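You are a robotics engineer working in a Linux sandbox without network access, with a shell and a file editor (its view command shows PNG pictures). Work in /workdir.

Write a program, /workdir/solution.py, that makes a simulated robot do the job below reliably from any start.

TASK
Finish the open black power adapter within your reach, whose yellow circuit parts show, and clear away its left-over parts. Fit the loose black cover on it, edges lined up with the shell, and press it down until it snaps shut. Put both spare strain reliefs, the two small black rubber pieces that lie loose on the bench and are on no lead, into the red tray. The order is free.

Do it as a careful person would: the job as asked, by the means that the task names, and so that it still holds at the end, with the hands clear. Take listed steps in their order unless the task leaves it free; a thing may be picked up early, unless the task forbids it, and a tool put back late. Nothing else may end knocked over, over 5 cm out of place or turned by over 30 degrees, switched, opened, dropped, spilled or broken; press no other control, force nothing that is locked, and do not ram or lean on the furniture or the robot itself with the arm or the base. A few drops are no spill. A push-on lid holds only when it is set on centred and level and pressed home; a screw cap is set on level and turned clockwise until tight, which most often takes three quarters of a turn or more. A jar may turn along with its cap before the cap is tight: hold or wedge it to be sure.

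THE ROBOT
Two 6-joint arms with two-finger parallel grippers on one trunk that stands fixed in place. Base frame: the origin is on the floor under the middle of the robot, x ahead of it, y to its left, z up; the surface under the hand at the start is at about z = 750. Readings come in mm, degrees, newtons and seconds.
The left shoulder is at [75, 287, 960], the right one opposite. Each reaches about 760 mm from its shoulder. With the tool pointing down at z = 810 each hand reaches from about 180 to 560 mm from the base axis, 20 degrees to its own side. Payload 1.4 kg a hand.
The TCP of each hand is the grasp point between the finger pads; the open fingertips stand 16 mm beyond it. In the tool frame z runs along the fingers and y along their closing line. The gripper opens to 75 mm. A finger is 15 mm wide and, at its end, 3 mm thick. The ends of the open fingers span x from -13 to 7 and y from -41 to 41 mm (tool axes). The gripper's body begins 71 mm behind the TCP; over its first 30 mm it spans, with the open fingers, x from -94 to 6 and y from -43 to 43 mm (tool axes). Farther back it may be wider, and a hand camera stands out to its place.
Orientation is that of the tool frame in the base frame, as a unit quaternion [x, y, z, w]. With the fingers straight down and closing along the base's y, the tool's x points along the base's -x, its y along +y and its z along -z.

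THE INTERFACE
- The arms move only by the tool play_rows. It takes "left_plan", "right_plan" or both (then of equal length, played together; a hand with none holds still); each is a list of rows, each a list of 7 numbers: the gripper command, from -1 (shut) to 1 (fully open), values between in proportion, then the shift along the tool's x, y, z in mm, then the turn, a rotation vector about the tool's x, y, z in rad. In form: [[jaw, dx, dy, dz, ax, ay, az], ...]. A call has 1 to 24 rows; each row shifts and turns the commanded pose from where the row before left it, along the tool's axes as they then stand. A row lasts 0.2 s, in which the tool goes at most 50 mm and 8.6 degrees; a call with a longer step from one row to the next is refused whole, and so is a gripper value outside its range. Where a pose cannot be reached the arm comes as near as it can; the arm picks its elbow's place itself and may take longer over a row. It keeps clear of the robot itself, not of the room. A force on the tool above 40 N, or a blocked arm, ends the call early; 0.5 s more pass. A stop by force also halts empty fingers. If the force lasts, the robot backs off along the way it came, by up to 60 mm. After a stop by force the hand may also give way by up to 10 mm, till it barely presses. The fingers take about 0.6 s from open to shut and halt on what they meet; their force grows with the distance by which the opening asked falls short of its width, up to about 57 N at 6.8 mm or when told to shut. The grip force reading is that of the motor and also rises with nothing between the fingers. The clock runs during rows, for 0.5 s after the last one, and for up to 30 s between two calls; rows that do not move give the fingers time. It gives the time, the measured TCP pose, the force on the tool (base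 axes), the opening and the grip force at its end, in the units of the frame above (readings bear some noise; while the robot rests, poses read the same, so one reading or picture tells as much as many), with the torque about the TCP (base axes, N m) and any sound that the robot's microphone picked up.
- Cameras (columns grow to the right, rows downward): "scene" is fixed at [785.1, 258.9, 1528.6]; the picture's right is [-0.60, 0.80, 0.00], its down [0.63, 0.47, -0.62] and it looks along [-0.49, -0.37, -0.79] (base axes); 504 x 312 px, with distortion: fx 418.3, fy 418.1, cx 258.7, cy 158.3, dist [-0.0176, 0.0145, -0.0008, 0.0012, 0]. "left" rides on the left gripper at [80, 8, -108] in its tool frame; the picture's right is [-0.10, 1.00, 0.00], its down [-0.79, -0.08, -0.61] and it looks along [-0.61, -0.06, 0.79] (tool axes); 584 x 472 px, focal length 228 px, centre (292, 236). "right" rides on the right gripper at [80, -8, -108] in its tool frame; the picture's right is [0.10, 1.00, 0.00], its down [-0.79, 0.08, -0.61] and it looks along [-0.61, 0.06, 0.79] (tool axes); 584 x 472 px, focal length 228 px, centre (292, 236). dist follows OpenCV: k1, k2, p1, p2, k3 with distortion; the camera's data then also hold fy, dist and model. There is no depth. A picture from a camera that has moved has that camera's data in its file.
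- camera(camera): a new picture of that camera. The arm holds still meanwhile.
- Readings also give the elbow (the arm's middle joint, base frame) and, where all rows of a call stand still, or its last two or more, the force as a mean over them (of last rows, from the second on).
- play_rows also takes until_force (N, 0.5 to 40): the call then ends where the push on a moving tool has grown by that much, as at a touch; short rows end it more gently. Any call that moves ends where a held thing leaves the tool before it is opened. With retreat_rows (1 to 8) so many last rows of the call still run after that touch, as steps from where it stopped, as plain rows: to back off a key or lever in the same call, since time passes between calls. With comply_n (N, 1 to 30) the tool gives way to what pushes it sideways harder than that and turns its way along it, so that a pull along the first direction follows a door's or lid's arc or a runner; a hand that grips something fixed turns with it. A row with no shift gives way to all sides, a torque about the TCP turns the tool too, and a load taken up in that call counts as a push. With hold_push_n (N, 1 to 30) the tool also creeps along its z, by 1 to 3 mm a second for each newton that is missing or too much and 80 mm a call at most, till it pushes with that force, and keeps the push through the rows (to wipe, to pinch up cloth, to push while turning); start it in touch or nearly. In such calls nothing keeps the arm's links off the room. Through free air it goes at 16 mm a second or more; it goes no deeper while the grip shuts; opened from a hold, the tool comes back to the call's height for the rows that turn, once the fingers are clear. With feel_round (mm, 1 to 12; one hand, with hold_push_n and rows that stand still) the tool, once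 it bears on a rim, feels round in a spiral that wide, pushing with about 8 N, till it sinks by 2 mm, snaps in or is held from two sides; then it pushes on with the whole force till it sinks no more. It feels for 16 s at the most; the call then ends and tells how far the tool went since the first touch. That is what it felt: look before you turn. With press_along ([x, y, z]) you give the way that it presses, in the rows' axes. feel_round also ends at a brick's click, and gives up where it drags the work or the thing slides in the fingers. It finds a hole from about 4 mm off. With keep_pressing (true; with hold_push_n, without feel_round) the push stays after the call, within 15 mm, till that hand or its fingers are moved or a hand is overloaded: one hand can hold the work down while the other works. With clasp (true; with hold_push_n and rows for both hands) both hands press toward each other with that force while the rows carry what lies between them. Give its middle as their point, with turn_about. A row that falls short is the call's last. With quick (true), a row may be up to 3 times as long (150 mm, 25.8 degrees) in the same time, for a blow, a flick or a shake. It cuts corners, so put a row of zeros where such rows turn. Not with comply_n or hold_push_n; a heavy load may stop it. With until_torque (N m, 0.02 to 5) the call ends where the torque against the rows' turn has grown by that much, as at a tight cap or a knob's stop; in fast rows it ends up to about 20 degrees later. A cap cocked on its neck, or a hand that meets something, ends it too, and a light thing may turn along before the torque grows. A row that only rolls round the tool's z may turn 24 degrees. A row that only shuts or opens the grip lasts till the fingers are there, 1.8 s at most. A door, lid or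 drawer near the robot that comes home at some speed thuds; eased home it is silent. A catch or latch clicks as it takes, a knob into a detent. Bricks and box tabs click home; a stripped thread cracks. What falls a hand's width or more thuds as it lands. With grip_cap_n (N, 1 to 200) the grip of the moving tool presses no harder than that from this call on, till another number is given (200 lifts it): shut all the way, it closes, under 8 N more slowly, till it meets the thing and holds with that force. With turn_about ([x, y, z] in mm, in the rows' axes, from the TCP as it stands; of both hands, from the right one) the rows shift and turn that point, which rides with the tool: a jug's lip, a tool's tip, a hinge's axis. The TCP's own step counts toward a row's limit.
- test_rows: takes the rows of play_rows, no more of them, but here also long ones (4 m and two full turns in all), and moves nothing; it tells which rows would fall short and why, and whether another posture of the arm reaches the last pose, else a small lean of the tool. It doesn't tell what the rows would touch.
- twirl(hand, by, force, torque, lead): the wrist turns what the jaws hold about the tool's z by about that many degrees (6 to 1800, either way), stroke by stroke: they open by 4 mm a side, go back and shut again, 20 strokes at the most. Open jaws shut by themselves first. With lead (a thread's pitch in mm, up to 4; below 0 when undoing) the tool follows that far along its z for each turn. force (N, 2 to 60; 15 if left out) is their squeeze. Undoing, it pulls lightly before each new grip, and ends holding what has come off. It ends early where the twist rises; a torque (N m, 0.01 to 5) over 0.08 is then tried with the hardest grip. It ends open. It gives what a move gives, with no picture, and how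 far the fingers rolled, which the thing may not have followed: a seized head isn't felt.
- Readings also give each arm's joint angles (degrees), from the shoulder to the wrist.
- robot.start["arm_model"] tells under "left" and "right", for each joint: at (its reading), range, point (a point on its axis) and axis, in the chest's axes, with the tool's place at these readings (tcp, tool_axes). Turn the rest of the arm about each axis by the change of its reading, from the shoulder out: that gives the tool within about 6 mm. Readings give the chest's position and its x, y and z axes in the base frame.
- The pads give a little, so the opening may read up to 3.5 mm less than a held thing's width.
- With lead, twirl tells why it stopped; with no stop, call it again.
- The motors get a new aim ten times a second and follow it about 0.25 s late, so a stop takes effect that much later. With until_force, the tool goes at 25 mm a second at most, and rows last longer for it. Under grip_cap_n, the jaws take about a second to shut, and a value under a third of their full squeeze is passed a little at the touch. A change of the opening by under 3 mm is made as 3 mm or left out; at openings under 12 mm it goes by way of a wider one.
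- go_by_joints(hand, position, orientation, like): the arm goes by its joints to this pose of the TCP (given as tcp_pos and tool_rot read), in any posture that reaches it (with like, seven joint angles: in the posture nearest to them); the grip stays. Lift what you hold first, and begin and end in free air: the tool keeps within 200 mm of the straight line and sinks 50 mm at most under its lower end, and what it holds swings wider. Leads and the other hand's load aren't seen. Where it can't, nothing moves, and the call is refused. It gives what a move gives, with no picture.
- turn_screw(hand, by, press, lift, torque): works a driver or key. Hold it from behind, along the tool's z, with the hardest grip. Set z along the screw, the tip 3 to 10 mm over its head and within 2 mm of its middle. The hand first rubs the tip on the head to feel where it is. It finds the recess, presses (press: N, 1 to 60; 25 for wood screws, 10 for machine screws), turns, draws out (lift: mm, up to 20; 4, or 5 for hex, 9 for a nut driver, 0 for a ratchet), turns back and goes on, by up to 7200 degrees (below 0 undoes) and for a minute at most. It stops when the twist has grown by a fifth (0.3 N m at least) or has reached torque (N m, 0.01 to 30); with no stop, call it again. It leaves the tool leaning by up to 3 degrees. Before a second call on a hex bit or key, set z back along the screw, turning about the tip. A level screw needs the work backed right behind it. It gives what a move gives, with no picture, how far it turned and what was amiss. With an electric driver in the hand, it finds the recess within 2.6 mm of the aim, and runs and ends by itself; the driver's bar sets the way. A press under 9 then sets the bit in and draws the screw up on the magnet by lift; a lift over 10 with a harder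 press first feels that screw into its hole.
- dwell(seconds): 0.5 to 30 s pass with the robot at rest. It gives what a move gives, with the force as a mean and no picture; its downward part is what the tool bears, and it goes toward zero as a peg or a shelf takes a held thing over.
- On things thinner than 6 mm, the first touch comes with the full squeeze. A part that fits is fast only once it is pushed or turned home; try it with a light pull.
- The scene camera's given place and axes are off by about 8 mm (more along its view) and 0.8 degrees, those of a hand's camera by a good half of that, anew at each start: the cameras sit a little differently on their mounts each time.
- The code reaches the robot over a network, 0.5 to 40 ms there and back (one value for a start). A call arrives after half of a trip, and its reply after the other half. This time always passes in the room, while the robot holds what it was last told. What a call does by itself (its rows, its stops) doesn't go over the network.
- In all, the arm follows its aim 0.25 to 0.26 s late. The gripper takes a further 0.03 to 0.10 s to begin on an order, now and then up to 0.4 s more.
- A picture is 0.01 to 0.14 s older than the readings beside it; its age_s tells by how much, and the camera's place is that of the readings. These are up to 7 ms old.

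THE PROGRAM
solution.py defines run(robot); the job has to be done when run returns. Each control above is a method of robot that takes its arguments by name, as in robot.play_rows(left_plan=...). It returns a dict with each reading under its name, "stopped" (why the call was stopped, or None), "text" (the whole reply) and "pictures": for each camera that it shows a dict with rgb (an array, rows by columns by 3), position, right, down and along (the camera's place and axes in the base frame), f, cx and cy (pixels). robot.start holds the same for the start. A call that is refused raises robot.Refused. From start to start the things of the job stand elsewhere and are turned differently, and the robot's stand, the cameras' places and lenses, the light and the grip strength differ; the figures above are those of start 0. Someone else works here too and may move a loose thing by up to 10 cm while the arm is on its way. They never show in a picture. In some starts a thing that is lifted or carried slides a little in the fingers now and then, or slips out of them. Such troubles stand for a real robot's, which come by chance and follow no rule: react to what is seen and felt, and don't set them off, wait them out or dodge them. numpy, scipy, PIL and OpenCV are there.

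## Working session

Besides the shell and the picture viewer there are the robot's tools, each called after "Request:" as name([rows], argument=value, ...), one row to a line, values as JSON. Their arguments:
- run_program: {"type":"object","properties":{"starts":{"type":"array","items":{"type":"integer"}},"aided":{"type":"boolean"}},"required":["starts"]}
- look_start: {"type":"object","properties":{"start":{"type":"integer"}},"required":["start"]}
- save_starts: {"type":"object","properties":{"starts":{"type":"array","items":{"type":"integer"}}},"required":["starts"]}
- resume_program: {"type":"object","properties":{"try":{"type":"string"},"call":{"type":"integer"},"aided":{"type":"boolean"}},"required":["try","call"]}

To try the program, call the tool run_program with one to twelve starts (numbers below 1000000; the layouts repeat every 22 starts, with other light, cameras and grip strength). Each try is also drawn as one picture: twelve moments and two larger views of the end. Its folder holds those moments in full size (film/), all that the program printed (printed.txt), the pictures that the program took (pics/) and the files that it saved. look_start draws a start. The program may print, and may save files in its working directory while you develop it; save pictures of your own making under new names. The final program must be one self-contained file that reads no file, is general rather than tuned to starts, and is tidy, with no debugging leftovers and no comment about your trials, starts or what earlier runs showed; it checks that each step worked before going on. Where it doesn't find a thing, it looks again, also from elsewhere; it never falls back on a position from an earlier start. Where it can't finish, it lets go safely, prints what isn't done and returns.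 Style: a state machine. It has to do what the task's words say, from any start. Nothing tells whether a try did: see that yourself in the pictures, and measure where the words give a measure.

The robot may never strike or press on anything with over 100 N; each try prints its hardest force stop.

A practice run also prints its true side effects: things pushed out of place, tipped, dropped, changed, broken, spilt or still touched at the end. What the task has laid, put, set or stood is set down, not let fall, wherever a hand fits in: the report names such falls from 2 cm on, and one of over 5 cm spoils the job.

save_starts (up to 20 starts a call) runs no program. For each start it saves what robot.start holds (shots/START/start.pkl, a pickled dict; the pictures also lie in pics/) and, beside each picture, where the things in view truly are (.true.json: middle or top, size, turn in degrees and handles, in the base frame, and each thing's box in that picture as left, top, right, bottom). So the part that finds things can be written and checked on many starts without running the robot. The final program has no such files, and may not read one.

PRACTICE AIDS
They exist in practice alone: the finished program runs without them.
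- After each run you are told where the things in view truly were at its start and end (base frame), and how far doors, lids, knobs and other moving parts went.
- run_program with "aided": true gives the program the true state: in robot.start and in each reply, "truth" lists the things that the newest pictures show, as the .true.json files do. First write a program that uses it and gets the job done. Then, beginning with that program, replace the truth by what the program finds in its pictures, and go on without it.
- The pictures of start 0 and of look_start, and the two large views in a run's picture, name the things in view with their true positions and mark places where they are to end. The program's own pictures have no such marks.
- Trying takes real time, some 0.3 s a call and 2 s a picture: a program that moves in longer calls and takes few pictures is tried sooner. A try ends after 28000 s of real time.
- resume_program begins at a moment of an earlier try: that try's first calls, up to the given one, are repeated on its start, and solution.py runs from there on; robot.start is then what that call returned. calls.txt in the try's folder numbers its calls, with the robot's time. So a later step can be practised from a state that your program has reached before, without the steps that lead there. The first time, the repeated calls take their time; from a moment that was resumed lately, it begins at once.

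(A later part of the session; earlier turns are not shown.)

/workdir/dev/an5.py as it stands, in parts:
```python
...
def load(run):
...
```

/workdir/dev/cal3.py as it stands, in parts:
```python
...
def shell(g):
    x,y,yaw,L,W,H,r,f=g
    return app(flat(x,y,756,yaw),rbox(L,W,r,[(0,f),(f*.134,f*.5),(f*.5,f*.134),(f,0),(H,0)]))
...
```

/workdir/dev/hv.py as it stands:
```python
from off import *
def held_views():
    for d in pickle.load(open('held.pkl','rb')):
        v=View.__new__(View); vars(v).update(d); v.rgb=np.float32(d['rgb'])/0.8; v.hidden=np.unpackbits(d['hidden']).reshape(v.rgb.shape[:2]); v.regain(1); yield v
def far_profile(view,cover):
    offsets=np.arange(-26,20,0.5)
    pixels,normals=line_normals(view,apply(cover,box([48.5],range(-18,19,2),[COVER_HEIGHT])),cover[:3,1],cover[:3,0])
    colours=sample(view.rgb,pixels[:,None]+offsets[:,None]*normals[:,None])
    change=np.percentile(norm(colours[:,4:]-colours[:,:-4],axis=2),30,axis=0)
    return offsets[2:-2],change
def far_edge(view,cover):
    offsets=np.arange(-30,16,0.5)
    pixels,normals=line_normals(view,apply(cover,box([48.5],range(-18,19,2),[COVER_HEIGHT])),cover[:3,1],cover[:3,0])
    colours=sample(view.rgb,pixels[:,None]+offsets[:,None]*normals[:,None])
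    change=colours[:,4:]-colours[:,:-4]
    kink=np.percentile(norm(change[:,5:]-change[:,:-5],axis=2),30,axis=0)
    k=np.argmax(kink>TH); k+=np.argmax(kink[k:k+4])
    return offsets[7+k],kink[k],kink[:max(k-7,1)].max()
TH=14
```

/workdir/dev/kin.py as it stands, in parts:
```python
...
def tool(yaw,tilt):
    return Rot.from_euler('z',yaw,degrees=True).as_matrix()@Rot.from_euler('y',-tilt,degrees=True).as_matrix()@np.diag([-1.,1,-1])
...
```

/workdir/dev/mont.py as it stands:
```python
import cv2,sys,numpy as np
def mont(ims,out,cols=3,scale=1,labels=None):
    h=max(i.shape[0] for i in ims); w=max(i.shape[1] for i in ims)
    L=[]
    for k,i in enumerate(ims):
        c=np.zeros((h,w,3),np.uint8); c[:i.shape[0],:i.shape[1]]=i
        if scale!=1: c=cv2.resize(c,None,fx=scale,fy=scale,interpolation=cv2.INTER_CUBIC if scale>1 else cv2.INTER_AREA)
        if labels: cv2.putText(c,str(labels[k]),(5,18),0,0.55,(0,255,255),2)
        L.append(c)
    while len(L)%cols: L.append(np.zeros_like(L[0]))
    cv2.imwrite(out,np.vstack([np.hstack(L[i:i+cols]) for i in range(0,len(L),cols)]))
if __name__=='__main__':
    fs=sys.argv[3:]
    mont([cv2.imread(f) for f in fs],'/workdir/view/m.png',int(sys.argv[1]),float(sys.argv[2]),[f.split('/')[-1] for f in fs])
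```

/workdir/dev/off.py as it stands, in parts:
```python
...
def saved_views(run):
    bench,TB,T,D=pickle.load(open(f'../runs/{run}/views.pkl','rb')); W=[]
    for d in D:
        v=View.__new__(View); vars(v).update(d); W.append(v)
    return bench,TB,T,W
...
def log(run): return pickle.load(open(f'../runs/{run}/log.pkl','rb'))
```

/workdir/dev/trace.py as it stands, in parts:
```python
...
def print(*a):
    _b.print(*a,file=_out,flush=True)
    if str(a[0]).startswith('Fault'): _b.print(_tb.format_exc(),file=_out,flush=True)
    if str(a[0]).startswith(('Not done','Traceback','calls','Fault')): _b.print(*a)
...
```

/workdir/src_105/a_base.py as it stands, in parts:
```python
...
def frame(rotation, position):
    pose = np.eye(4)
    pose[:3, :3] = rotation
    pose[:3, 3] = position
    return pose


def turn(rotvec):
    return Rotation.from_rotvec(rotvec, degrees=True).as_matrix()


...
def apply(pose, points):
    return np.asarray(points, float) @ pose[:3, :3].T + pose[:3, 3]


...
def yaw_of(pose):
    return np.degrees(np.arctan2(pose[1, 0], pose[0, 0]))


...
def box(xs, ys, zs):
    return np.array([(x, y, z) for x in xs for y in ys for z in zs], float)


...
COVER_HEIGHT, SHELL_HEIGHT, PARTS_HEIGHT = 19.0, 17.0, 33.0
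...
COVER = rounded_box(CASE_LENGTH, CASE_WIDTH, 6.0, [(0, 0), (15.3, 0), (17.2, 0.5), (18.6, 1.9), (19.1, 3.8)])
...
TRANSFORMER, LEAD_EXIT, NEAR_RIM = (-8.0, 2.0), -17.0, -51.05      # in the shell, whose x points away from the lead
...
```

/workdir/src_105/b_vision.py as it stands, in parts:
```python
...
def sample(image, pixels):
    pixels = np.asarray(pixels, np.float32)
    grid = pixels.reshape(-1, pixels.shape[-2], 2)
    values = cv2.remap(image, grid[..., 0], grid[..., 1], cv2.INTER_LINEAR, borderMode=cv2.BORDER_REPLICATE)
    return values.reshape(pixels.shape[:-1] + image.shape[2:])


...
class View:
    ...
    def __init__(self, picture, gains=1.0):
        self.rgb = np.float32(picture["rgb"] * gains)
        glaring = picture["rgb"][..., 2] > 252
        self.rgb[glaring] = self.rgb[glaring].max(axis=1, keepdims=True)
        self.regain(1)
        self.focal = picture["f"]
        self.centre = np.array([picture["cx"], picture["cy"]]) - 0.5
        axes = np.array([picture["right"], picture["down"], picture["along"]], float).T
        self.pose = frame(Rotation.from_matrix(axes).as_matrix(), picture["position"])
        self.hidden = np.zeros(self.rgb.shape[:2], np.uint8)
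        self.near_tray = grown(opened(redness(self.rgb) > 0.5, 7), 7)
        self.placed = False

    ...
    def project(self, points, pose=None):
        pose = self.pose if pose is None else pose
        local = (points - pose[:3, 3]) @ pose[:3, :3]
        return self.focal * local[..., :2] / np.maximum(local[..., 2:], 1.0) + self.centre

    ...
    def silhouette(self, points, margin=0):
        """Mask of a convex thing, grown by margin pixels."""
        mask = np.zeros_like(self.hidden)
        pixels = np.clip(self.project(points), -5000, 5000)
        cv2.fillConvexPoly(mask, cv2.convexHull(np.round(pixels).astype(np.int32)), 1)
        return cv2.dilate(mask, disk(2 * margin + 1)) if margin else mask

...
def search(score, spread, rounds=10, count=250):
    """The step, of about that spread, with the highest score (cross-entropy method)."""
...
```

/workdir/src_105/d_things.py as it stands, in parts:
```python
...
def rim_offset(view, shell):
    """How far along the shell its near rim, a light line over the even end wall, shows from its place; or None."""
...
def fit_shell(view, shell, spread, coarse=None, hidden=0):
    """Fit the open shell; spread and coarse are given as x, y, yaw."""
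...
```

View /workdir/view/m.png

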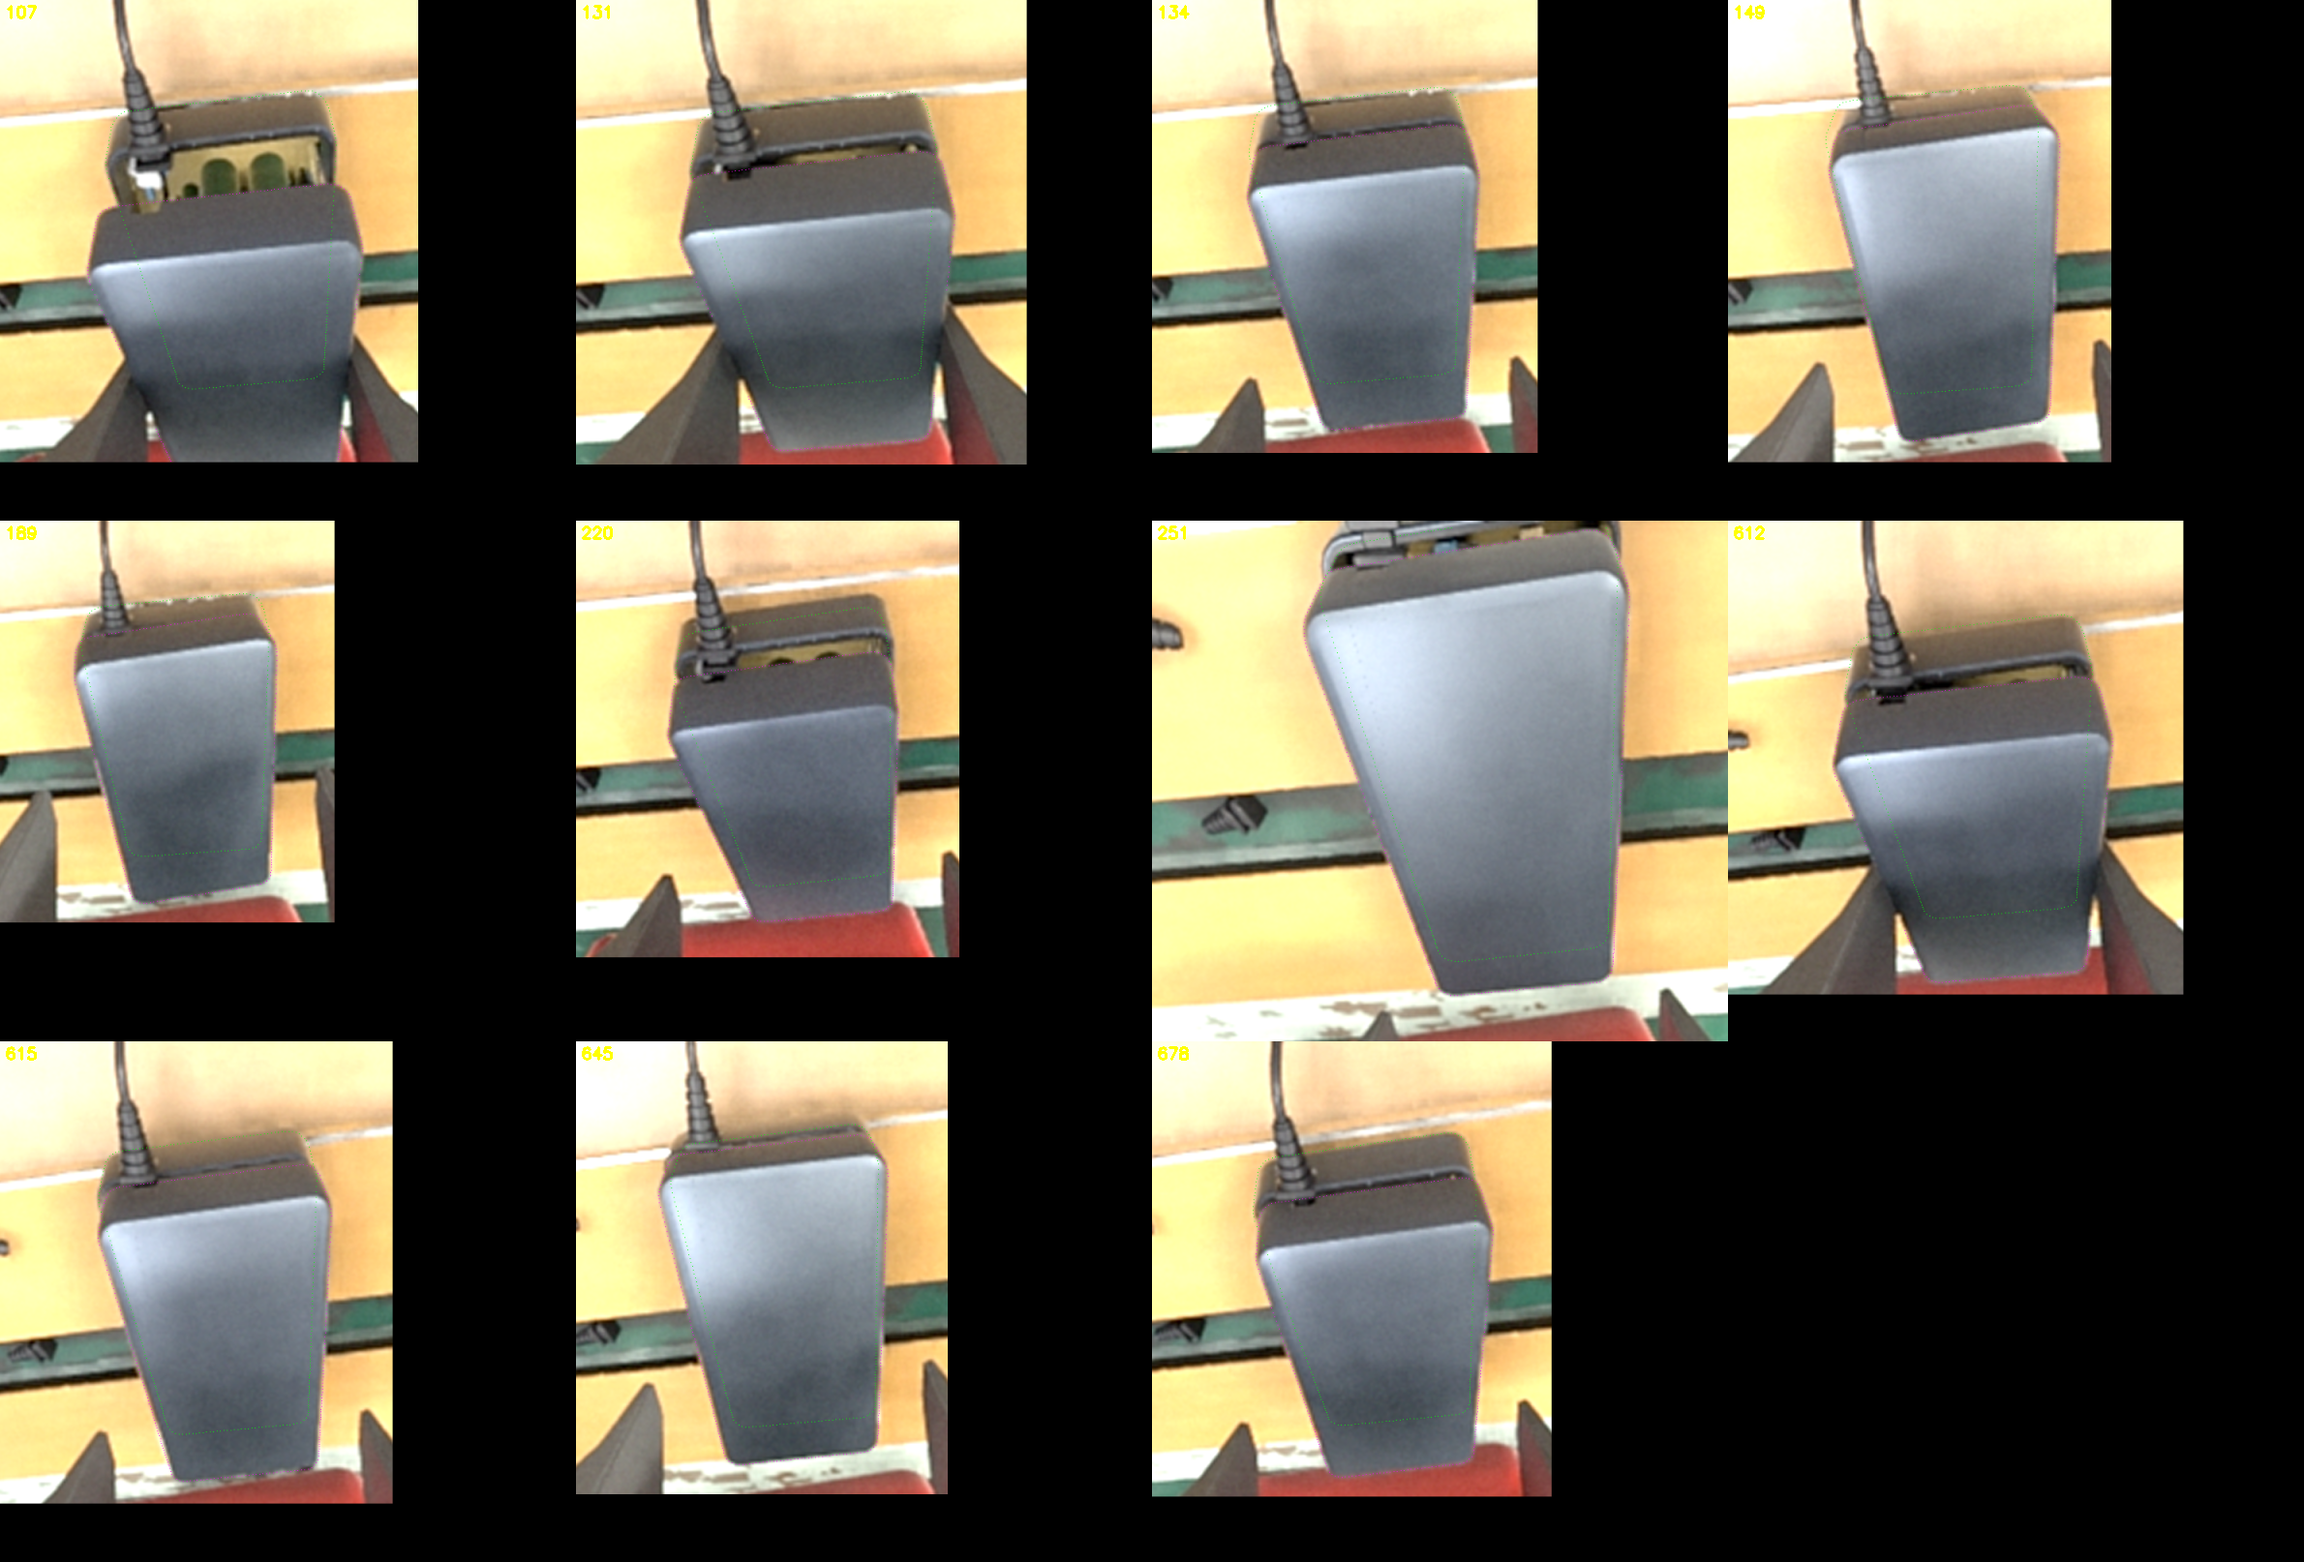

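```bash
cd /workdir/dev; grep -n "  shell (" ../runs/106_start364/trace.txt | head -16 | cut -c1-170; cat > t120.py <<'E'
import glob,re
for f in sorted(glob.glob('../runs/*/trace.txt')):
    n=int(f.split('/')[2][:3])
    if n<94: continue
    L=[l.strip() for l in open(f) if l.startswith('==') or 'on shell' in l or 'heard' in l]
    sq=0; k=0
    for i,l in enumerate(L):
        if 'seat_cover' in l: sq=0
        if 'square_cover' in l: sq+=1
        if 'slide_cover' in l and k<3 and i+3<len(L):
            k+=1
            g=lambda s:re.sub(r'\s+',' ',re.sub(r'.*on shell','',s).split('|')[0])
            print(f.split('/')[2].replace('_start',':'),sq,g(L[i-1]),'->',g(L[i+2]).split('truth')[-1],' '.join(x.split()[1][:5] if x.startswith('==') else 'SNAP' for x in L[i+3:i+10] if 'on shell' not in x))
E
python3 t120.py | cut -c1-170
```

```text
6:  shell (-16.7 46.6 756.0 y1.9) tip [-37.6 -36.8  42.3] wire 0.59 [[-33, -24, 19], [-40, -28, 22]]
10:  shell (-18.2 49.4 756.0 y1.9) tip [-40.2 -34.6  39.7] wire 0.56 [[-33, -24, 19], [-40, -28, 22]]
11:  shell (-18.6 49.2 756.0 y1.7) tip [-43.5 -31.8  24. ] wire 0.61 [[-33, -24, 19], [-40, -28, 22]]
12:  shell (-18.5 48.3 756.0 y1.9) tip [-44.1 -30.1  20.3] wire 0.50 [[-33, -24, 19], [-40, -28, 22]]
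13:  shell (-18.6 48.3 756.0 y1.8) tip [-44.1 -30.1  20.3] wire 0.51 [[-33, -24, 19], [-40, -28, 22]]
15:  shell (-18.4 47.1 756.0 y1.4) tip [-43.9 -30.6  39.6] wire 0.05 [[-31, -14, 9], [-48, -16, 17]]
68:  shell (-20.3 40.5 755.0 y0.5) tip [-43.7 -31.5  41.1] wire 0.60 [[-32, -26, 18], [-39, -28, 20]]
69:  shell (-20.3 40.8 755.0 y0.5) tip [-44.5 -31.6  22.3] wire 0.47 [[-32, -26, 18], [-39, -28, 20]]
70:  shell (-20.3 40.2 755.0 y0.5) tip [-44.8 -30.8  20.3] wire 0.46 [[-32, -26, 18], [-39, -28, 20]]
71:  shell (-20.4 40.2 755.0 y0.6) tip [-44.7 -31.3  18.9] wire 0.40 [[-32, -26, 18], [-39, -28, 20]]
73:  shell (-21.5 38.1 755.0 y1.3) tip [-43.1 -27.6  42.3] wire 0.58 [[-31, -23, 17], [-40, -26, 18]]
74:  shell (-21.7 36.1 755.0 y1.2) tip [-44.7 -29.   25.2] wire 0.44 [[-31, -23, 17], [-40, -26, 18]]
75:  shell (-21.6 35.8 755.0 y1.4) tip [-44.6 -30.9  21.2] wire 0.51 [[-31, -23, 17], [-40, -26, 18]]
76:  shell (-21.6 35.8 755.0 y1.4) tip [-44.8 -30.9  21.2] wire 0.55 [[-31, -23, 17], [-40, -26, 18]]
78:  shell (-21.4 36.1 755.0 y1.5) tip [-45.4 -31.   41.9] wire 0.01 [[-31, -14, 9], [-48, -16, 17]]
094:265 1  [ 1.7 -0.5 20.6 -0.6 2.7 -0.9] truth [ 2.8 -0.1 20.5] yaw -1 tilt 2  ->  [ 7.7 -1. 17.5] yaw -1 tilt 0  squar press check squar
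094:265 3  [-0. -0. 18. 0.6 0.3 -0. ] truth [ 7.8 0.6 17.5] yaw 0 tilt 0  ->  [ 8.5 0. 17.5] yaw 1 tilt 0  squar press check grip_
094:265 1  [ 0.2 -0. 21.6 -0.1 -1.1 0.1] truth [-2.1 -0.7 23.5] yaw -1 tilt 1  ->  [ 0. -1.4 22.5] yaw -3 tilt 4  squar press check squar
094:266 1  [ 1.8 1.4 21. 4.5 -3.6 0. ] truth [-0.7 0.7 20.5] yaw 0 tilt 3  ->  [ 1.4 -0. 19.5] yaw 0 tilt 0  squar press SNAP check check
094:269 1  [ 1.6 -0.5 20. -2.8 1.1 -0. ] truth [ 0.7 0.7 20.5] yaw 0 tilt 3  ->  [-0. 0. 19.5] yaw 0 tilt 1  squar press SNAP check check
094:270 1  [ 1.7 -0.8 20.5 -3.4 -2.9 -0.1] truth [-1.4 0. 22.5] yaw 0 tilt 4  ->  [ 0.7 -0.7 19.5] yaw 0 tilt 0  squar press SNAP check check
094:274 1  [ 0.8 0. 21.7 -3.5 -3. -0.1] truth [-0.7 0.7 22.5] yaw 0 tilt 4  ->  [ 0.7 0.7 19.5] yaw 0 tilt 0  squar press SNAP check check
094:275 1  [ 1.6 -0.6 20.6 0.1 -3.5 -0.1] truth [ 0. 0. 20.5] yaw 0 tilt 3  ->  [-0. 0. 19.5] yaw 0 tilt 0  squar press SNAP check check
095:265 1  [ 2.5 2. 22.2 -5.1 -2.5 0.9] truth [ 0.7 0.7 23.5] yaw -1 tilt 7  ->  [ 7.7 -2.5 19.5] yaw -2 tilt 3  squar grip_ lay_c find_
095:265 1  [ 2.2 -0.1 22. -0.2 -1.3 -0.3] truth [ 1.4 0. 23.5] yaw 0 tilt 1  ->  [ 6.4 -0.7 17.5] yaw 0 tilt 0  squar grip_ lay_c find_
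095:265 1  [-0.1 -0.2 21.5 -2.7 -3. -1.1] truth [-1.4 0. 21.5] yaw -1 tilt 4  ->  [ 0.7 -0.7 22.5] yaw -2 tilt 4  squar press check grip_
095:276 1  [-3.3 -1.6 22.9 -2.6 -2.9 -0.3] truth [-0.7 0.7 21.5] yaw 0 tilt 4  ->  [ 0. -0. 19.5] yaw 0 tilt 0  squar press SNAP check check
098:281 1  [ 2.1 2.1 18.4 0.1 -3.5 1.6] truth [-0. 0. 20.5] yaw 0 tilt 3  ->  [-0. 0. 19.5] yaw 0 tilt 0  squar press SNAP check check
098:282 1  [ 0.3 0.1 20.4 0. -3.5 -0.4] truth [ 0. 0. 20.5] yaw 0 tilt 3  ->  [ 0. 0. 20.5] yaw 0 tilt 3  squar press SNAP check check
098:285 1  [ 0.9 1.4 20.7 0.1 -3.4 1. ] truth [-0. 0. 20.5] yaw 0 tilt 3  ->  [ 0.7 -0.7 19.5] yaw 0 tilt 0  squar press SNAP check check
101:315 1  [ 1.3 1.5 20.2 0.1 -3.3 1.4] truth [ 0. 0. 20.5] yaw 0 tilt 3  ->  [-0. 0. 19.5] yaw 0 tilt 0  squar press SNAP check check
102:321 1  [ 1.3 1.8 20.4 -0.1 -3.2 1.6] truth [-0. 0. 20.5] yaw 0 tilt 3  ->  [-0. 0. 20.5] yaw 0 tilt 2  squar press SNAP check check
104:339 3  [-9.7 -2.2 16.5 -0.6 -0. 0. ] truth [ 7.8 0.2 17.5] yaw 1 tilt 0  ->  [ 7.8 0.2 17.5] yaw 1 tilt 0  squar squar squar grip_
104:343 1  [ 1.3 1.6 20.1 0.1 -3.5 2. ] truth [-0. 0. 20.5] yaw 0 tilt 3  ->  [-0. 0. 19.5] yaw 1 tilt 0  grip_ lay_c find_ appro tuck_
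105:352 1  [ 1.5 2. 20. 0.1 -3.2 1.5] truth [-0.7 0.7 20.5] yaw 0 tilt 3  ->  [-0. 0. 19.5] yaw 1 tilt 0  squar press SNAP check check
106:356 1  [ 1.6 1.6 19.7 -0.2 -3.4 0.9] truth [-0. 0. 20.5] yaw 0 tilt 3  ->  [ 0. 0. 19.5] yaw 0 tilt 1  squar press SNAP check check
106:362 1  [ 1.5 1.4 20.7 -3.2 -3. 0.9] truth [-1.4 0. 21.5] yaw -1 tilt 4  ->  [ 0.7 -0.7 19.5] yaw 0 tilt 0  squar press SNAP check check
106:364 3  [ 0.1 -0.5 21.4 -6.5 -2.8 0.7] truth [-1.4 0. 23.5] yaw -1 tilt 7  ->  [ 3.5 -0.8 20.5] yaw 1 tilt 2  squar press check squar
106:364 1  [-2.6 -1.1 20.6 -2.7 -2.2 -1.2] truth [-0. -0. 21.5] yaw -2 tilt 4  ->  [ 0.7 0.7 21.5] yaw -3 tilt 4  squar slide check grip_
106:364 2  [ 3.8 0.8 19. -3. -3.4 -1.8] truth [-0.7 0.7 21.5] yaw -2 tilt 4  ->  [ 2.1 0.6 19.5] yaw -3 tilt 1  grip_ lay_c find_
```

```bash
cd /workdir/dev; cat > t121.py <<'E'
import glob,re
rows=[]
for f in sorted(glob.glob('../runs/*/trace.txt')):
    n=int(f.split('/')[2][:3])
    if n<94: continue
    L=[l.strip() for l in open(f)]
    try: i=next(i for i,l in enumerate(L) if 'check_cover' in l)
    except StopIteration: continue
    ys=[re.search(r' y(-?[\d.]+)\)',l).group(1) for l in L[:i] if l.startswith('shell (')]
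    b=[l for l in L[:i] if 'below' in l]
    if not b or 'truth [' not in L[i+1]: continue
    y=float(re.search(r' y(-?[\d.]+)\)',b[-1]).group(1)); rel=re.search(r'rel \[(.*?)\]',b[-1]).group(1).split()
    t=re.sub(r'\s+',' ',L[i+1].split('truth')[1]); h=float(re.search(r'\[(.*?)\]',t).group(1).split()[2])
    rows.append((y+float(rel[5]),f.split('/')[2].replace('_start',':'),' '.join(ys[-4:]),y,t.split('|')[0],t.split()[-2],sum('square' in l for l in L)))
for r in sorted(rows): print('%.1f'%r[0],*r[1:])
E
python3 t121.py | cut -c1-170
```

```text
0.0 098:282 1.9 1.9 1.9 0.1 0.1  [-0.7 0.7 21.5] yaw 0 tilt 4  -135 2
1.4 106:364 1.7 1.9 1.8 1.4 1.4  [-0.7 0.7 23.5] yaw -1 tilt 1  -133 12
1.5 094:275 1.8 1.9 1.9 1.5 1.5  [-0.7 -0.7 20.5] yaw 0 tilt 3  -133 2
1.5 097:298 1.7 2.1 2.1 1.8 1.8  [ 0.7 0.7 19.5] yaw 0 tilt 1  -133 1
1.5 106:356 1.6 1.8 1.8 1.7 1.7  [ 0. 0. 20.5] yaw -1 tilt 3  -133 2
1.6 094:268 1.9 1.7 1.7 1.9 1.7  [ 0. 0. 20.5] yaw 0 tilt 3  -133 1
1.6 102:321 1.8 1.9 2.1 1.9 1.9  [-0. 0. 20.5] yaw 0 tilt 3  -133 2
1.6 102:325 1.9 1.8 1.7 1.7 1.7  [-0. 0. 19.5] yaw 0 tilt 0  -133 1
1.6 098:285 1.9 1.9 2.0 1.8 1.8  [-0.7 -0.7 20.5] yaw -1 tilt 3  -133 2
1.6 101:319 2.0 1.7 1.7 1.6 1.6  [-0. 0. 19.5] yaw 0 tilt 0  -133 1
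1.6 102:328 1.8 1.8 1.8 1.6 1.6  [ 0. 0. 19.5] yaw 0 tilt 0  -133 1
1.6 106:357 2.1 1.7 1.8 1.6 1.6  [ 0.7 -0.7 19.5] yaw 0 tilt 1  -133 1
1.7 094:266 2.0 1.8 1.8 1.7 1.7  [-1.4 0. 22.5] yaw 0 tilt 4  -133 2
1.7 094:269 1.9 1.8 1.8 1.7 1.7  [-0.7 -0.7 23.5] yaw 0 tilt 1  -133 2
1.7 094:274 1.8 1.7 1.8 1.7 1.7  [-0. -1.4 23.5] yaw 0 tilt 1  -133 2
1.7 095:265 1.9 1.8 1.8 1.7 1.7  [ 0.7 0.7 22.5] yaw -1 tilt 6  -133 9
1.7 102:320 1.8 1.8 1.8 1.8 1.8  [ 0. 0. 19.5] yaw 0 tilt 1  -133 1
1.7 104:340 1.9 1.8 1.9 1.7 1.7  [-0. 0. 19.5] yaw 0 tilt 1  -133 1
1.7 104:345 1.9 1.9 1.9 1.7 1.7  [-0. 0. 19.5] yaw 0 tilt 1  -133 1
1.7 105:349 2.0 1.8 2.1 1.7 1.7  [ 0.7 -0.7 19.5] yaw 0 tilt 1  -133 1
1.7 105:352 1.9 1.9 1.9 1.7 1.7  [-0.7 -0.7 20.5] yaw 0 tilt 3  -133 2
1.7 106:362 2.0 1.8 1.8 1.7 1.7  [-0.7 0.7 21.5] yaw -1 tilt 4  -133 2
1.7 094:264 1.9 1.9 1.8 1.6 1.6  [-0. 0. 19.5] yaw 0 tilt 1  -133 1
1.7 105:355 1.9 2.0 2.0 1.6 1.6  [ 0. 0. 19.5] yaw 0 tilt 0  -133 1
1.8 101:312 2.0 1.9 1.9 1.9 1.9  [ 0. 0. 19.5] yaw 0 tilt 0  -133 1
1.8 094:265 2.0 1.9 2.1 1.8 1.8  [ 2.8 -0.1 20.5] yaw -1 tilt 2  -133 9
1.8 095:276 2.0 1.8 1.9 1.9 1.8  [ 0.7 0.7 21.5] yaw 0 tilt 4  -133 2
1.8 097:287 2.0 1.9 1.9 2.0 2.0  [-0. 0. 19.5] yaw 0 tilt 1  -133 1
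1.8 098:283 1.7 1.7 1.8 1.7 1.7  [-0. 0. 19.5] yaw 0 tilt 1  -133 1
1.8 101:314 1.7 1.6 1.9 1.7 1.7  [-0. 0. 19.5] yaw 0 tilt 1  -133 1
1.8 104:344 1.8 1.7 1.9 1.8 1.8  [-0. 0. 19.5] yaw 0 tilt 1  -133 1
1.8 104:347 2.0 2.0 1.9 1.8 1.8  [-0. 0. 19.5] yaw 0 tilt 0  -133 1
1.8 105:350 1.9 1.9 1.9 2.0 2.0  [ 0. 0. 20.5] yaw 0 tilt 3  -133 1
1.8 106:358 2.2 2.1 2.1 1.8 1.8  [ 0.7 0.7 19.5] yaw 0 tilt 0  -133 1
1.9 094:271 1.9 2.1 2.1 1.9 1.9  [-0.7 -0.7 20.5] yaw 0 tilt 3  -133 1
1.9 098:281 1.9 1.8 1.9 2.0 2.0  [-0. 0. 20.5] yaw 0 tilt 3  -133 2
1.9 101:309 1.8 1.9 1.7 1.9 1.9  [-0. 0. 19.5] yaw 0 tilt 0  -134 1
1.9 101:315 1.8 1.9 1.9 1.9 1.9  [-0. 0. 20.5] yaw 0 tilt 3  -133 2
1.9 101:318 1.8 1.8 1.8 1.9 1.9  [ 0. 0. 19.5] yaw 0 tilt 0  -133 1
1.9 102:323 2.0 2.0 1.9 1.9 1.9  [-0. 0. 19.5] yaw 0 tilt 1  -133 1
1.9 105:339 2.0 1.9 1.9 1.9 1.9  [-1.4 1.4 21.5] yaw 0 tilt 6  -134 1
1.9 098:279 2.0 2.1 2.1 1.8 1.8  [-0. 0. 19.5] yaw 0 tilt 0  -133 1
1.9 101:310 1.7 1.8 1.8 1.8 1.8  [ 0.7 -0.7 19.5] yaw 0 tilt 1  -133 1
1.9 102:326 1.9 2.0 2.0 1.8 1.8  [ 0. 0. 19.5] yaw 0 tilt 1  -133 1
1.9 104:342 2.0 1.9 1.9 1.8 1.8  [ 0. 0. 19.5] yaw 0 tilt 0  -133 1
2.0 094:270 1.8 2.1 2.1 2.0 2.0  [-1.4 0. 22.5] yaw 0 tilt 4  -133 2
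2.0 094:272 2.0 1.6 1.6 2.0 2.0  [ 0.7 0.7 19.5] yaw 0 tilt 1  -133 1
2.0 098:280 1.9 1.8 1.8 2.0 2.0  [ 0. 0. 19.5] yaw 0 tilt 0  -133 1
2.0 098:284 1.7 1.9 1.9 1.9 1.9  [ 0. 0. 19.5] yaw 0 tilt 0  -133 1
2.0 101:311 1.8 2.0 2.0 2.0 2.0  [ 0. 0. 19.5] yaw 0 tilt 1  -133 1
2.0 102:322 1.7 1.9 1.8 1.9 1.9  [-0. 0. 19.5] yaw 0 tilt 0  -133 1
2.0 102:327 1.9 1.9 1.9 1.7 1.7  [-0. 0. 19.5] yaw 0 tilt 0  -133 1
2.0 104:341 1.5 1.2 1.1 2.0 2.0  [-0. 0. 19.5] yaw 0 tilt 0  -133 1
2.0 105:351 2.0 1.9 1.9 1.9 1.9  [-0. 0. 19.5] yaw 0 tilt 1  -133 1
2.0 105:354 1.7 2.0 2.0 1.9 1.9  [ 0. 0. 19.5] yaw 0 tilt 0  -133 1
2.0 106:359 2.2 0.1 1.8 1.9 1.9  [ 0.7 0.7 19.5] yaw 0 tilt 1  -133 1
2.0 106:361 1.9 2.0 2.0 1.9 1.9  [-0. 0. 19.5] yaw 0 tilt 0  -133 1
2.0 106:363 1.7 1.9 1.8 2.0 2.0  [-0. 0. 19.5] yaw 0 tilt 1  -133 1
2.0 106:365 2.0 2.1 1.9 2.0 2.0  [-0. 0. 19.5] yaw 0 tilt 1  -133 2
2.1 094:273 1.9 2.0 2.0 2.0 2.0  [-0.7 0.7 19.5] yaw 0 tilt 1  -133 1
2.1 098:278 2.0 1.9 2.0 2.0 2.0  [-0.6 2.1 21.5] yaw 0 tilt 6  -133 1
2.1 101:316 1.8 2.0 2.0 2.1 2.1  [-1.4 1.5 21.5] yaw 0 tilt 6  -133 1
2.1 101:317 2.0 1.9 1.9 2.0 2.0  [ 0. 1.4 21.5] yaw 0 tilt 6  -133 1
2.1 102:324 2.0 2.0 1.8 2.0 2.0  [ 0.7 0.7 19.5] yaw 1 tilt 0  -134 1
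2.1 102:329 1.9 1.8 1.8 1.9 1.9  [-0. 0. 19.5] yaw 0 tilt 1  -133 1
2.1 104:343 2.0 2.4 2.7 2.0 2.0  [-0. 0. 20.5] yaw 0 tilt 3  -133 2
2.2 104:348 2.0 2.0 2.0 2.1 2.1  [ 0. 0. 19.5] yaw 0 tilt 0  -133 1
2.2 105:353 2.1 1.9 2.0 2.2 2.2  [-1.4 0. 20.5] yaw 0 tilt 3  -133 1
2.5 098:277 2.2 3.1 2.3 2.4 2.4  [-0. 0. 19.5] yaw 0 tilt 0  -133 1
2.9 104:346 1.9 1.8 1.8 1.7 2.9  [ 0. 0. 19.5] yaw 0 tilt 0  -133 1
3.2 101:313 1.8 1.8 1.8 1.8 3.0  [-0.7 0.7 21.5] yaw 0 tilt 6  -132 1
3.2 106:360 1.9 1.6 1.6 1.8 3.2  [ 0. 0. 21.5] yaw 1 tilt 4  -133 2
3.4 094:267 1.9 1.8 1.9 3.4 3.4  [ 0. 0. 19.5] yaw 0 tilt 0  -131 1
3.8 104:339 1.6 3.8 3.9 3.8 3.8  [ 3.5 -0.9 20.5] yaw 1 tilt 2  -132 6
4.7 101:308 2.1 1.9 1.9 6.0 4.2  [-0. 0. 19.5] yaw 0 tilt 0  -129 1
```

```bash
cd /workdir/dev; cat t106.py; python3 t106.py 106_start364 515,616 | awk '{k=$0; sub(/^[0-9]+ /,"",k); if(k!=l)print; l=k}' | cut -c1-150 | head -30; cat > t122.py <<'E'
# collect on-shell and below views
from off import *
import glob,re,gc
out=[]
for f in sorted(glob.glob('../runs/*/trace.txt')):
    run=f.split('/')[2]
    if int(run[:3])<94: continue
    on={};below={}
    for l in open(f):
        m=re.match(r'\s+#(\d+) on shell \[(.*?)\] truth \[(.*?)\] yaw (-?\d+) tilt (\d+) \| adapter \[(.*?)\] (-?\d+)',l)
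        if m and int(m.group(1))<1100: on[int(m.group(1))]=(np.float64(m.group(2).split()),np.r_[np.float64(m.group(3).split()),int(m.group(4)),int(m.group(5))],int(m.group(7)))
        m=re.match(r'\s+#(\d+) below',l)
        if m and int(m.group(1))<800: below[int(m.group(1))]=1
    try: V=pickle.load(open(f.replace('trace.txt','views.pkl'),'rb'))
    except Exception as e: continue
    for d in V:
        if d['call'] in on or d['call'] in below:
            if 'held' not in d: continue
            d['rgb']=np.uint8(np.clip(np.float32(d['rgb'])*0.8+.5,0,255)); d['hidden']=np.packbits(d['hidden']); d.pop('near_tray',None); d['run']=run; d['on']=on.get(d['call']); out.append(d)
    del V; gc.collect()
pickle.dump(out,open('held.pkl','wb')); print(len(out))
E
time python3 t122.py; ls -la held.pkl
```

```text
import pickle,sys,numpy as np
log=pickle.load(open('/workdir/runs/%s/log.pkl'%sys.argv[1],'rb')); lo,hi=map(int,sys.argv[2].split(','))
last=None
for i,(n,k,r) in list(enumerate(log))[lo:hi]:
    T={t['name']:t for t in r.get('truth') or []}; a=T.get('closed power adapter'); c=T.get('adapter cover')
    if a:
        s=(a['centre'],a['yaw'],a.get('tilt'))
        if s!=last or n=='camera': print(i,n[:3],s,c and (c['centre'],c['yaw'],c['tilt']),r.get('left_ft_force')); last=s
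515 pla ([443.0, 44.0, 772.0], -133.0, 0) ([523.0, 105.0, 765.0], -135.0, 0) [2.7, -0.7, 0.4]
516 cam ([443.0, 44.0, 772.0], -133.0, 0) ([523.0, 105.0, 765.0], -135.0, 0) None
544 cam ([443.0, 44.0, 772.0], -133.0, 0) ([523.0, 106.0, 766.0], -134.0, 0) None
547 cam ([443.0, 44.0, 772.0], -133.0, 0) ([439.0, 48.0, 808.0], -134.0, 1) None
564 cam ([443.0, 44.0, 772.0], -133.0, 0) ([441.0, 42.0, 806.0], -136.0, 0) None
569 pla ([442.0, 44.0, 772.0], -134.0, 0) ([440.0, 43.0, 795.0], -137.0, 0) [-5.1, 2.9, 2.1]
581 pla ([442.0, 44.0, 772.0], -135.0, 0) ([440.0, 43.0, 791.0], -137.0, 0) [0.9, -0.8, -0.6]
600 cam ([442.0, 44.0, 772.0], -135.0, 0) ([440.0, 43.0, 791.0], -137.0, 0) None
612 cam ([442.0, 44.0, 772.0], -135.0, 0) ([441.0, 44.0, 791.0], -136.0, 0) None
615 cam ([442.0, 44.0, 772.0], -135.0, 0) ([442.0, 45.0, 787.0], -137.0, 4) None
758
-rw-r--r-- 1 agent agent 653617555 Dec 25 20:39 held.pkl
real	0m38.157s
user	0m8.556s
sys	0m25.774s
```

```bash
cd /workdir/dev; cat > t123.py <<'E'
from hv import *
import re
def rim_points(view,shell):
    offsets=np.arange(-2.5,2.55,0.1); ys=np.arange(-9,22.)
    r,_,b=sample(view.rgb,view.project(apply(shell,box(NEAR_RIM+offsets,ys,[SHELL_HEIGHT])))).T
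    grey=np.maximum(b-2*np.maximum(r-1.15*b,0),0).reshape(len(offsets),-1)
    return offsets,ys,grey
def rim_turn(view,shell):
    ys,offsets=np.arange(-9,22.),np.arange(-3,1.5,0.2)
    turns=np.arange(-6,6.01,0.1); sharp=[]
    pts=box(NEAR_RIM+offsets,ys,[SHELL_HEIGHT])
    P_=np.array([pts-np.radians(t)*np.c_[pts[:,1]-5,np.zeros((len(pts),2))] for t in turns])
    r,_,b=np.moveaxis(sample(view.rgb,view.project(apply(shell,P_))),-1,0)
    grey=np.maximum(b-2*np.maximum(r-1.15*b,0),0).reshape(len(turns),len(offsets),-1).mean(axis=2)
    sharp=np.sum(np.diff(grey[:,:int(ARG)],axis=1)**2,axis=1)
    return turns[sharp.argmax()]
truth={}
def true_yaw(run,call):
    if run not in truth:
        L=pickle.load(open(f'../runs/{run}/log.pkl','rb')); y=None; o=[]
        for n,k,r in L:
            for t in r.get('truth') or []:
                if t['name']=='closed power adapter': y=t['yaw']
            o.append(y)
        truth[run]=o
    return truth[run][call]+135
out=[]
for v in held_views():
    if v.on is not None: continue
    hid=v.silhouette(apply(v.tool@v.held,COVER),2); ty=true_yaw(v.run,v.call)
    s0=frame(turn([0,0,ty-yaw_of(v.shell)])@v.shell[:3,:3],v.shell[:3,3])
    s0,sup0=fit_shell(v,s0,[.3,4,0],[0,4,0],hid)
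    s1,sup1=fit_shell(v,s0,[1,4,2],[0,4,0],hid)
    if rim_offset(v,s0) is None: continue
    rt=[]
    for ARG in (15,18,23): rt.append(rim_turn(v,s0))
    out.append((v.run,v.call,ty,(inv(v.shell)@v.tool@v.held)[2,3],sup0,sup1,yaw_of(s1)-ty,*rt))
pickle.dump(out,open('o123.pkl','wb'))
A=np.array([o[2:] for o in out]); 
for name,m in (('high',A[:,1]>35),('low',A[:,1]<=35)):
    m&=A[:,0]==2; print(name,m.sum()); print(np.round(np.percentile(A[m][:,4:],[0,2,10,50,90,98,100],axis=0).T,2).tolist())
for o in out:
    if (abs(o[6])>1.1 or abs(o[8])>0.9) and o[3]>35: print(o[0],o[1],np.array(o[2:]))
E
time python3 t123.py | cut -c1-220 | head -70
```

```text
high 215
[[-3.19, -0.17, 0.0, 0.35, 0.65, 0.88, 1.03], [-2.3, -0.6, -0.3, -0.0, 0.1, 0.2, 0.4], [-2.3, -0.6, -0.3, -0.1, 0.1, 0.2, 0.3], [-2.3, -1.4, -0.86, -0.0, 0.16, 0.4, 0.6]]
low 117
[[-0.41, -0.31, -0.22, -0.02, 0.37, 0.58, 0.75], [-1.9, -0.4, -0.34, -0.1, 0.1, 0.2, 0.3], [-1.8, -0.5, -0.4, -0.2, 0.1, 0.2, 0.3], [-1.9, -1.57, -0.34, -0.1, 0.1, 0.2, 0.3]]
094_start265 467 [ 0.  38.3  0.8  0.8 -1.1  0.1 -0.1  0.1]
094_start265 493 [ 0.  37.2  0.8  0.8 -1.1  0.2 -0.1 -0. ]
094_start268 103 [ 2.  41.9  0.   1.   0.4 -2.3 -2.3 -2.3]
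098_start282 166 [ 1.  42.7  0.4  0.5 -3.  -0.1 -0.1 -1.9]
098_start282 172 [ 1.  41.   0.4  0.6 -3.3 -0.4 -0.2 -0.1]
098_start282 194 [ 1.  38.6  0.4  0.5 -3.  -0.3 -0.5 -1.8]
098_start282 196 [ 1.  38.6  0.4  0.5 -2.9 -0.4 -0.4 -0.4]
104_start339 390 [ 2.  42.9  1.   0.9 -1.6 -0.4 -0.7 -0.2]
106_start364 547 [ 2.  43.2  0.3  0.6 -3.2 -0.7 -0.8 -1. ]
106_start364 564 [ 2.  41.1  0.3  0.6 -2.4 -0.5 -0.7 -0.5]
real	1m31.718s
user	1m26.292s
sys	0m4.147s
```

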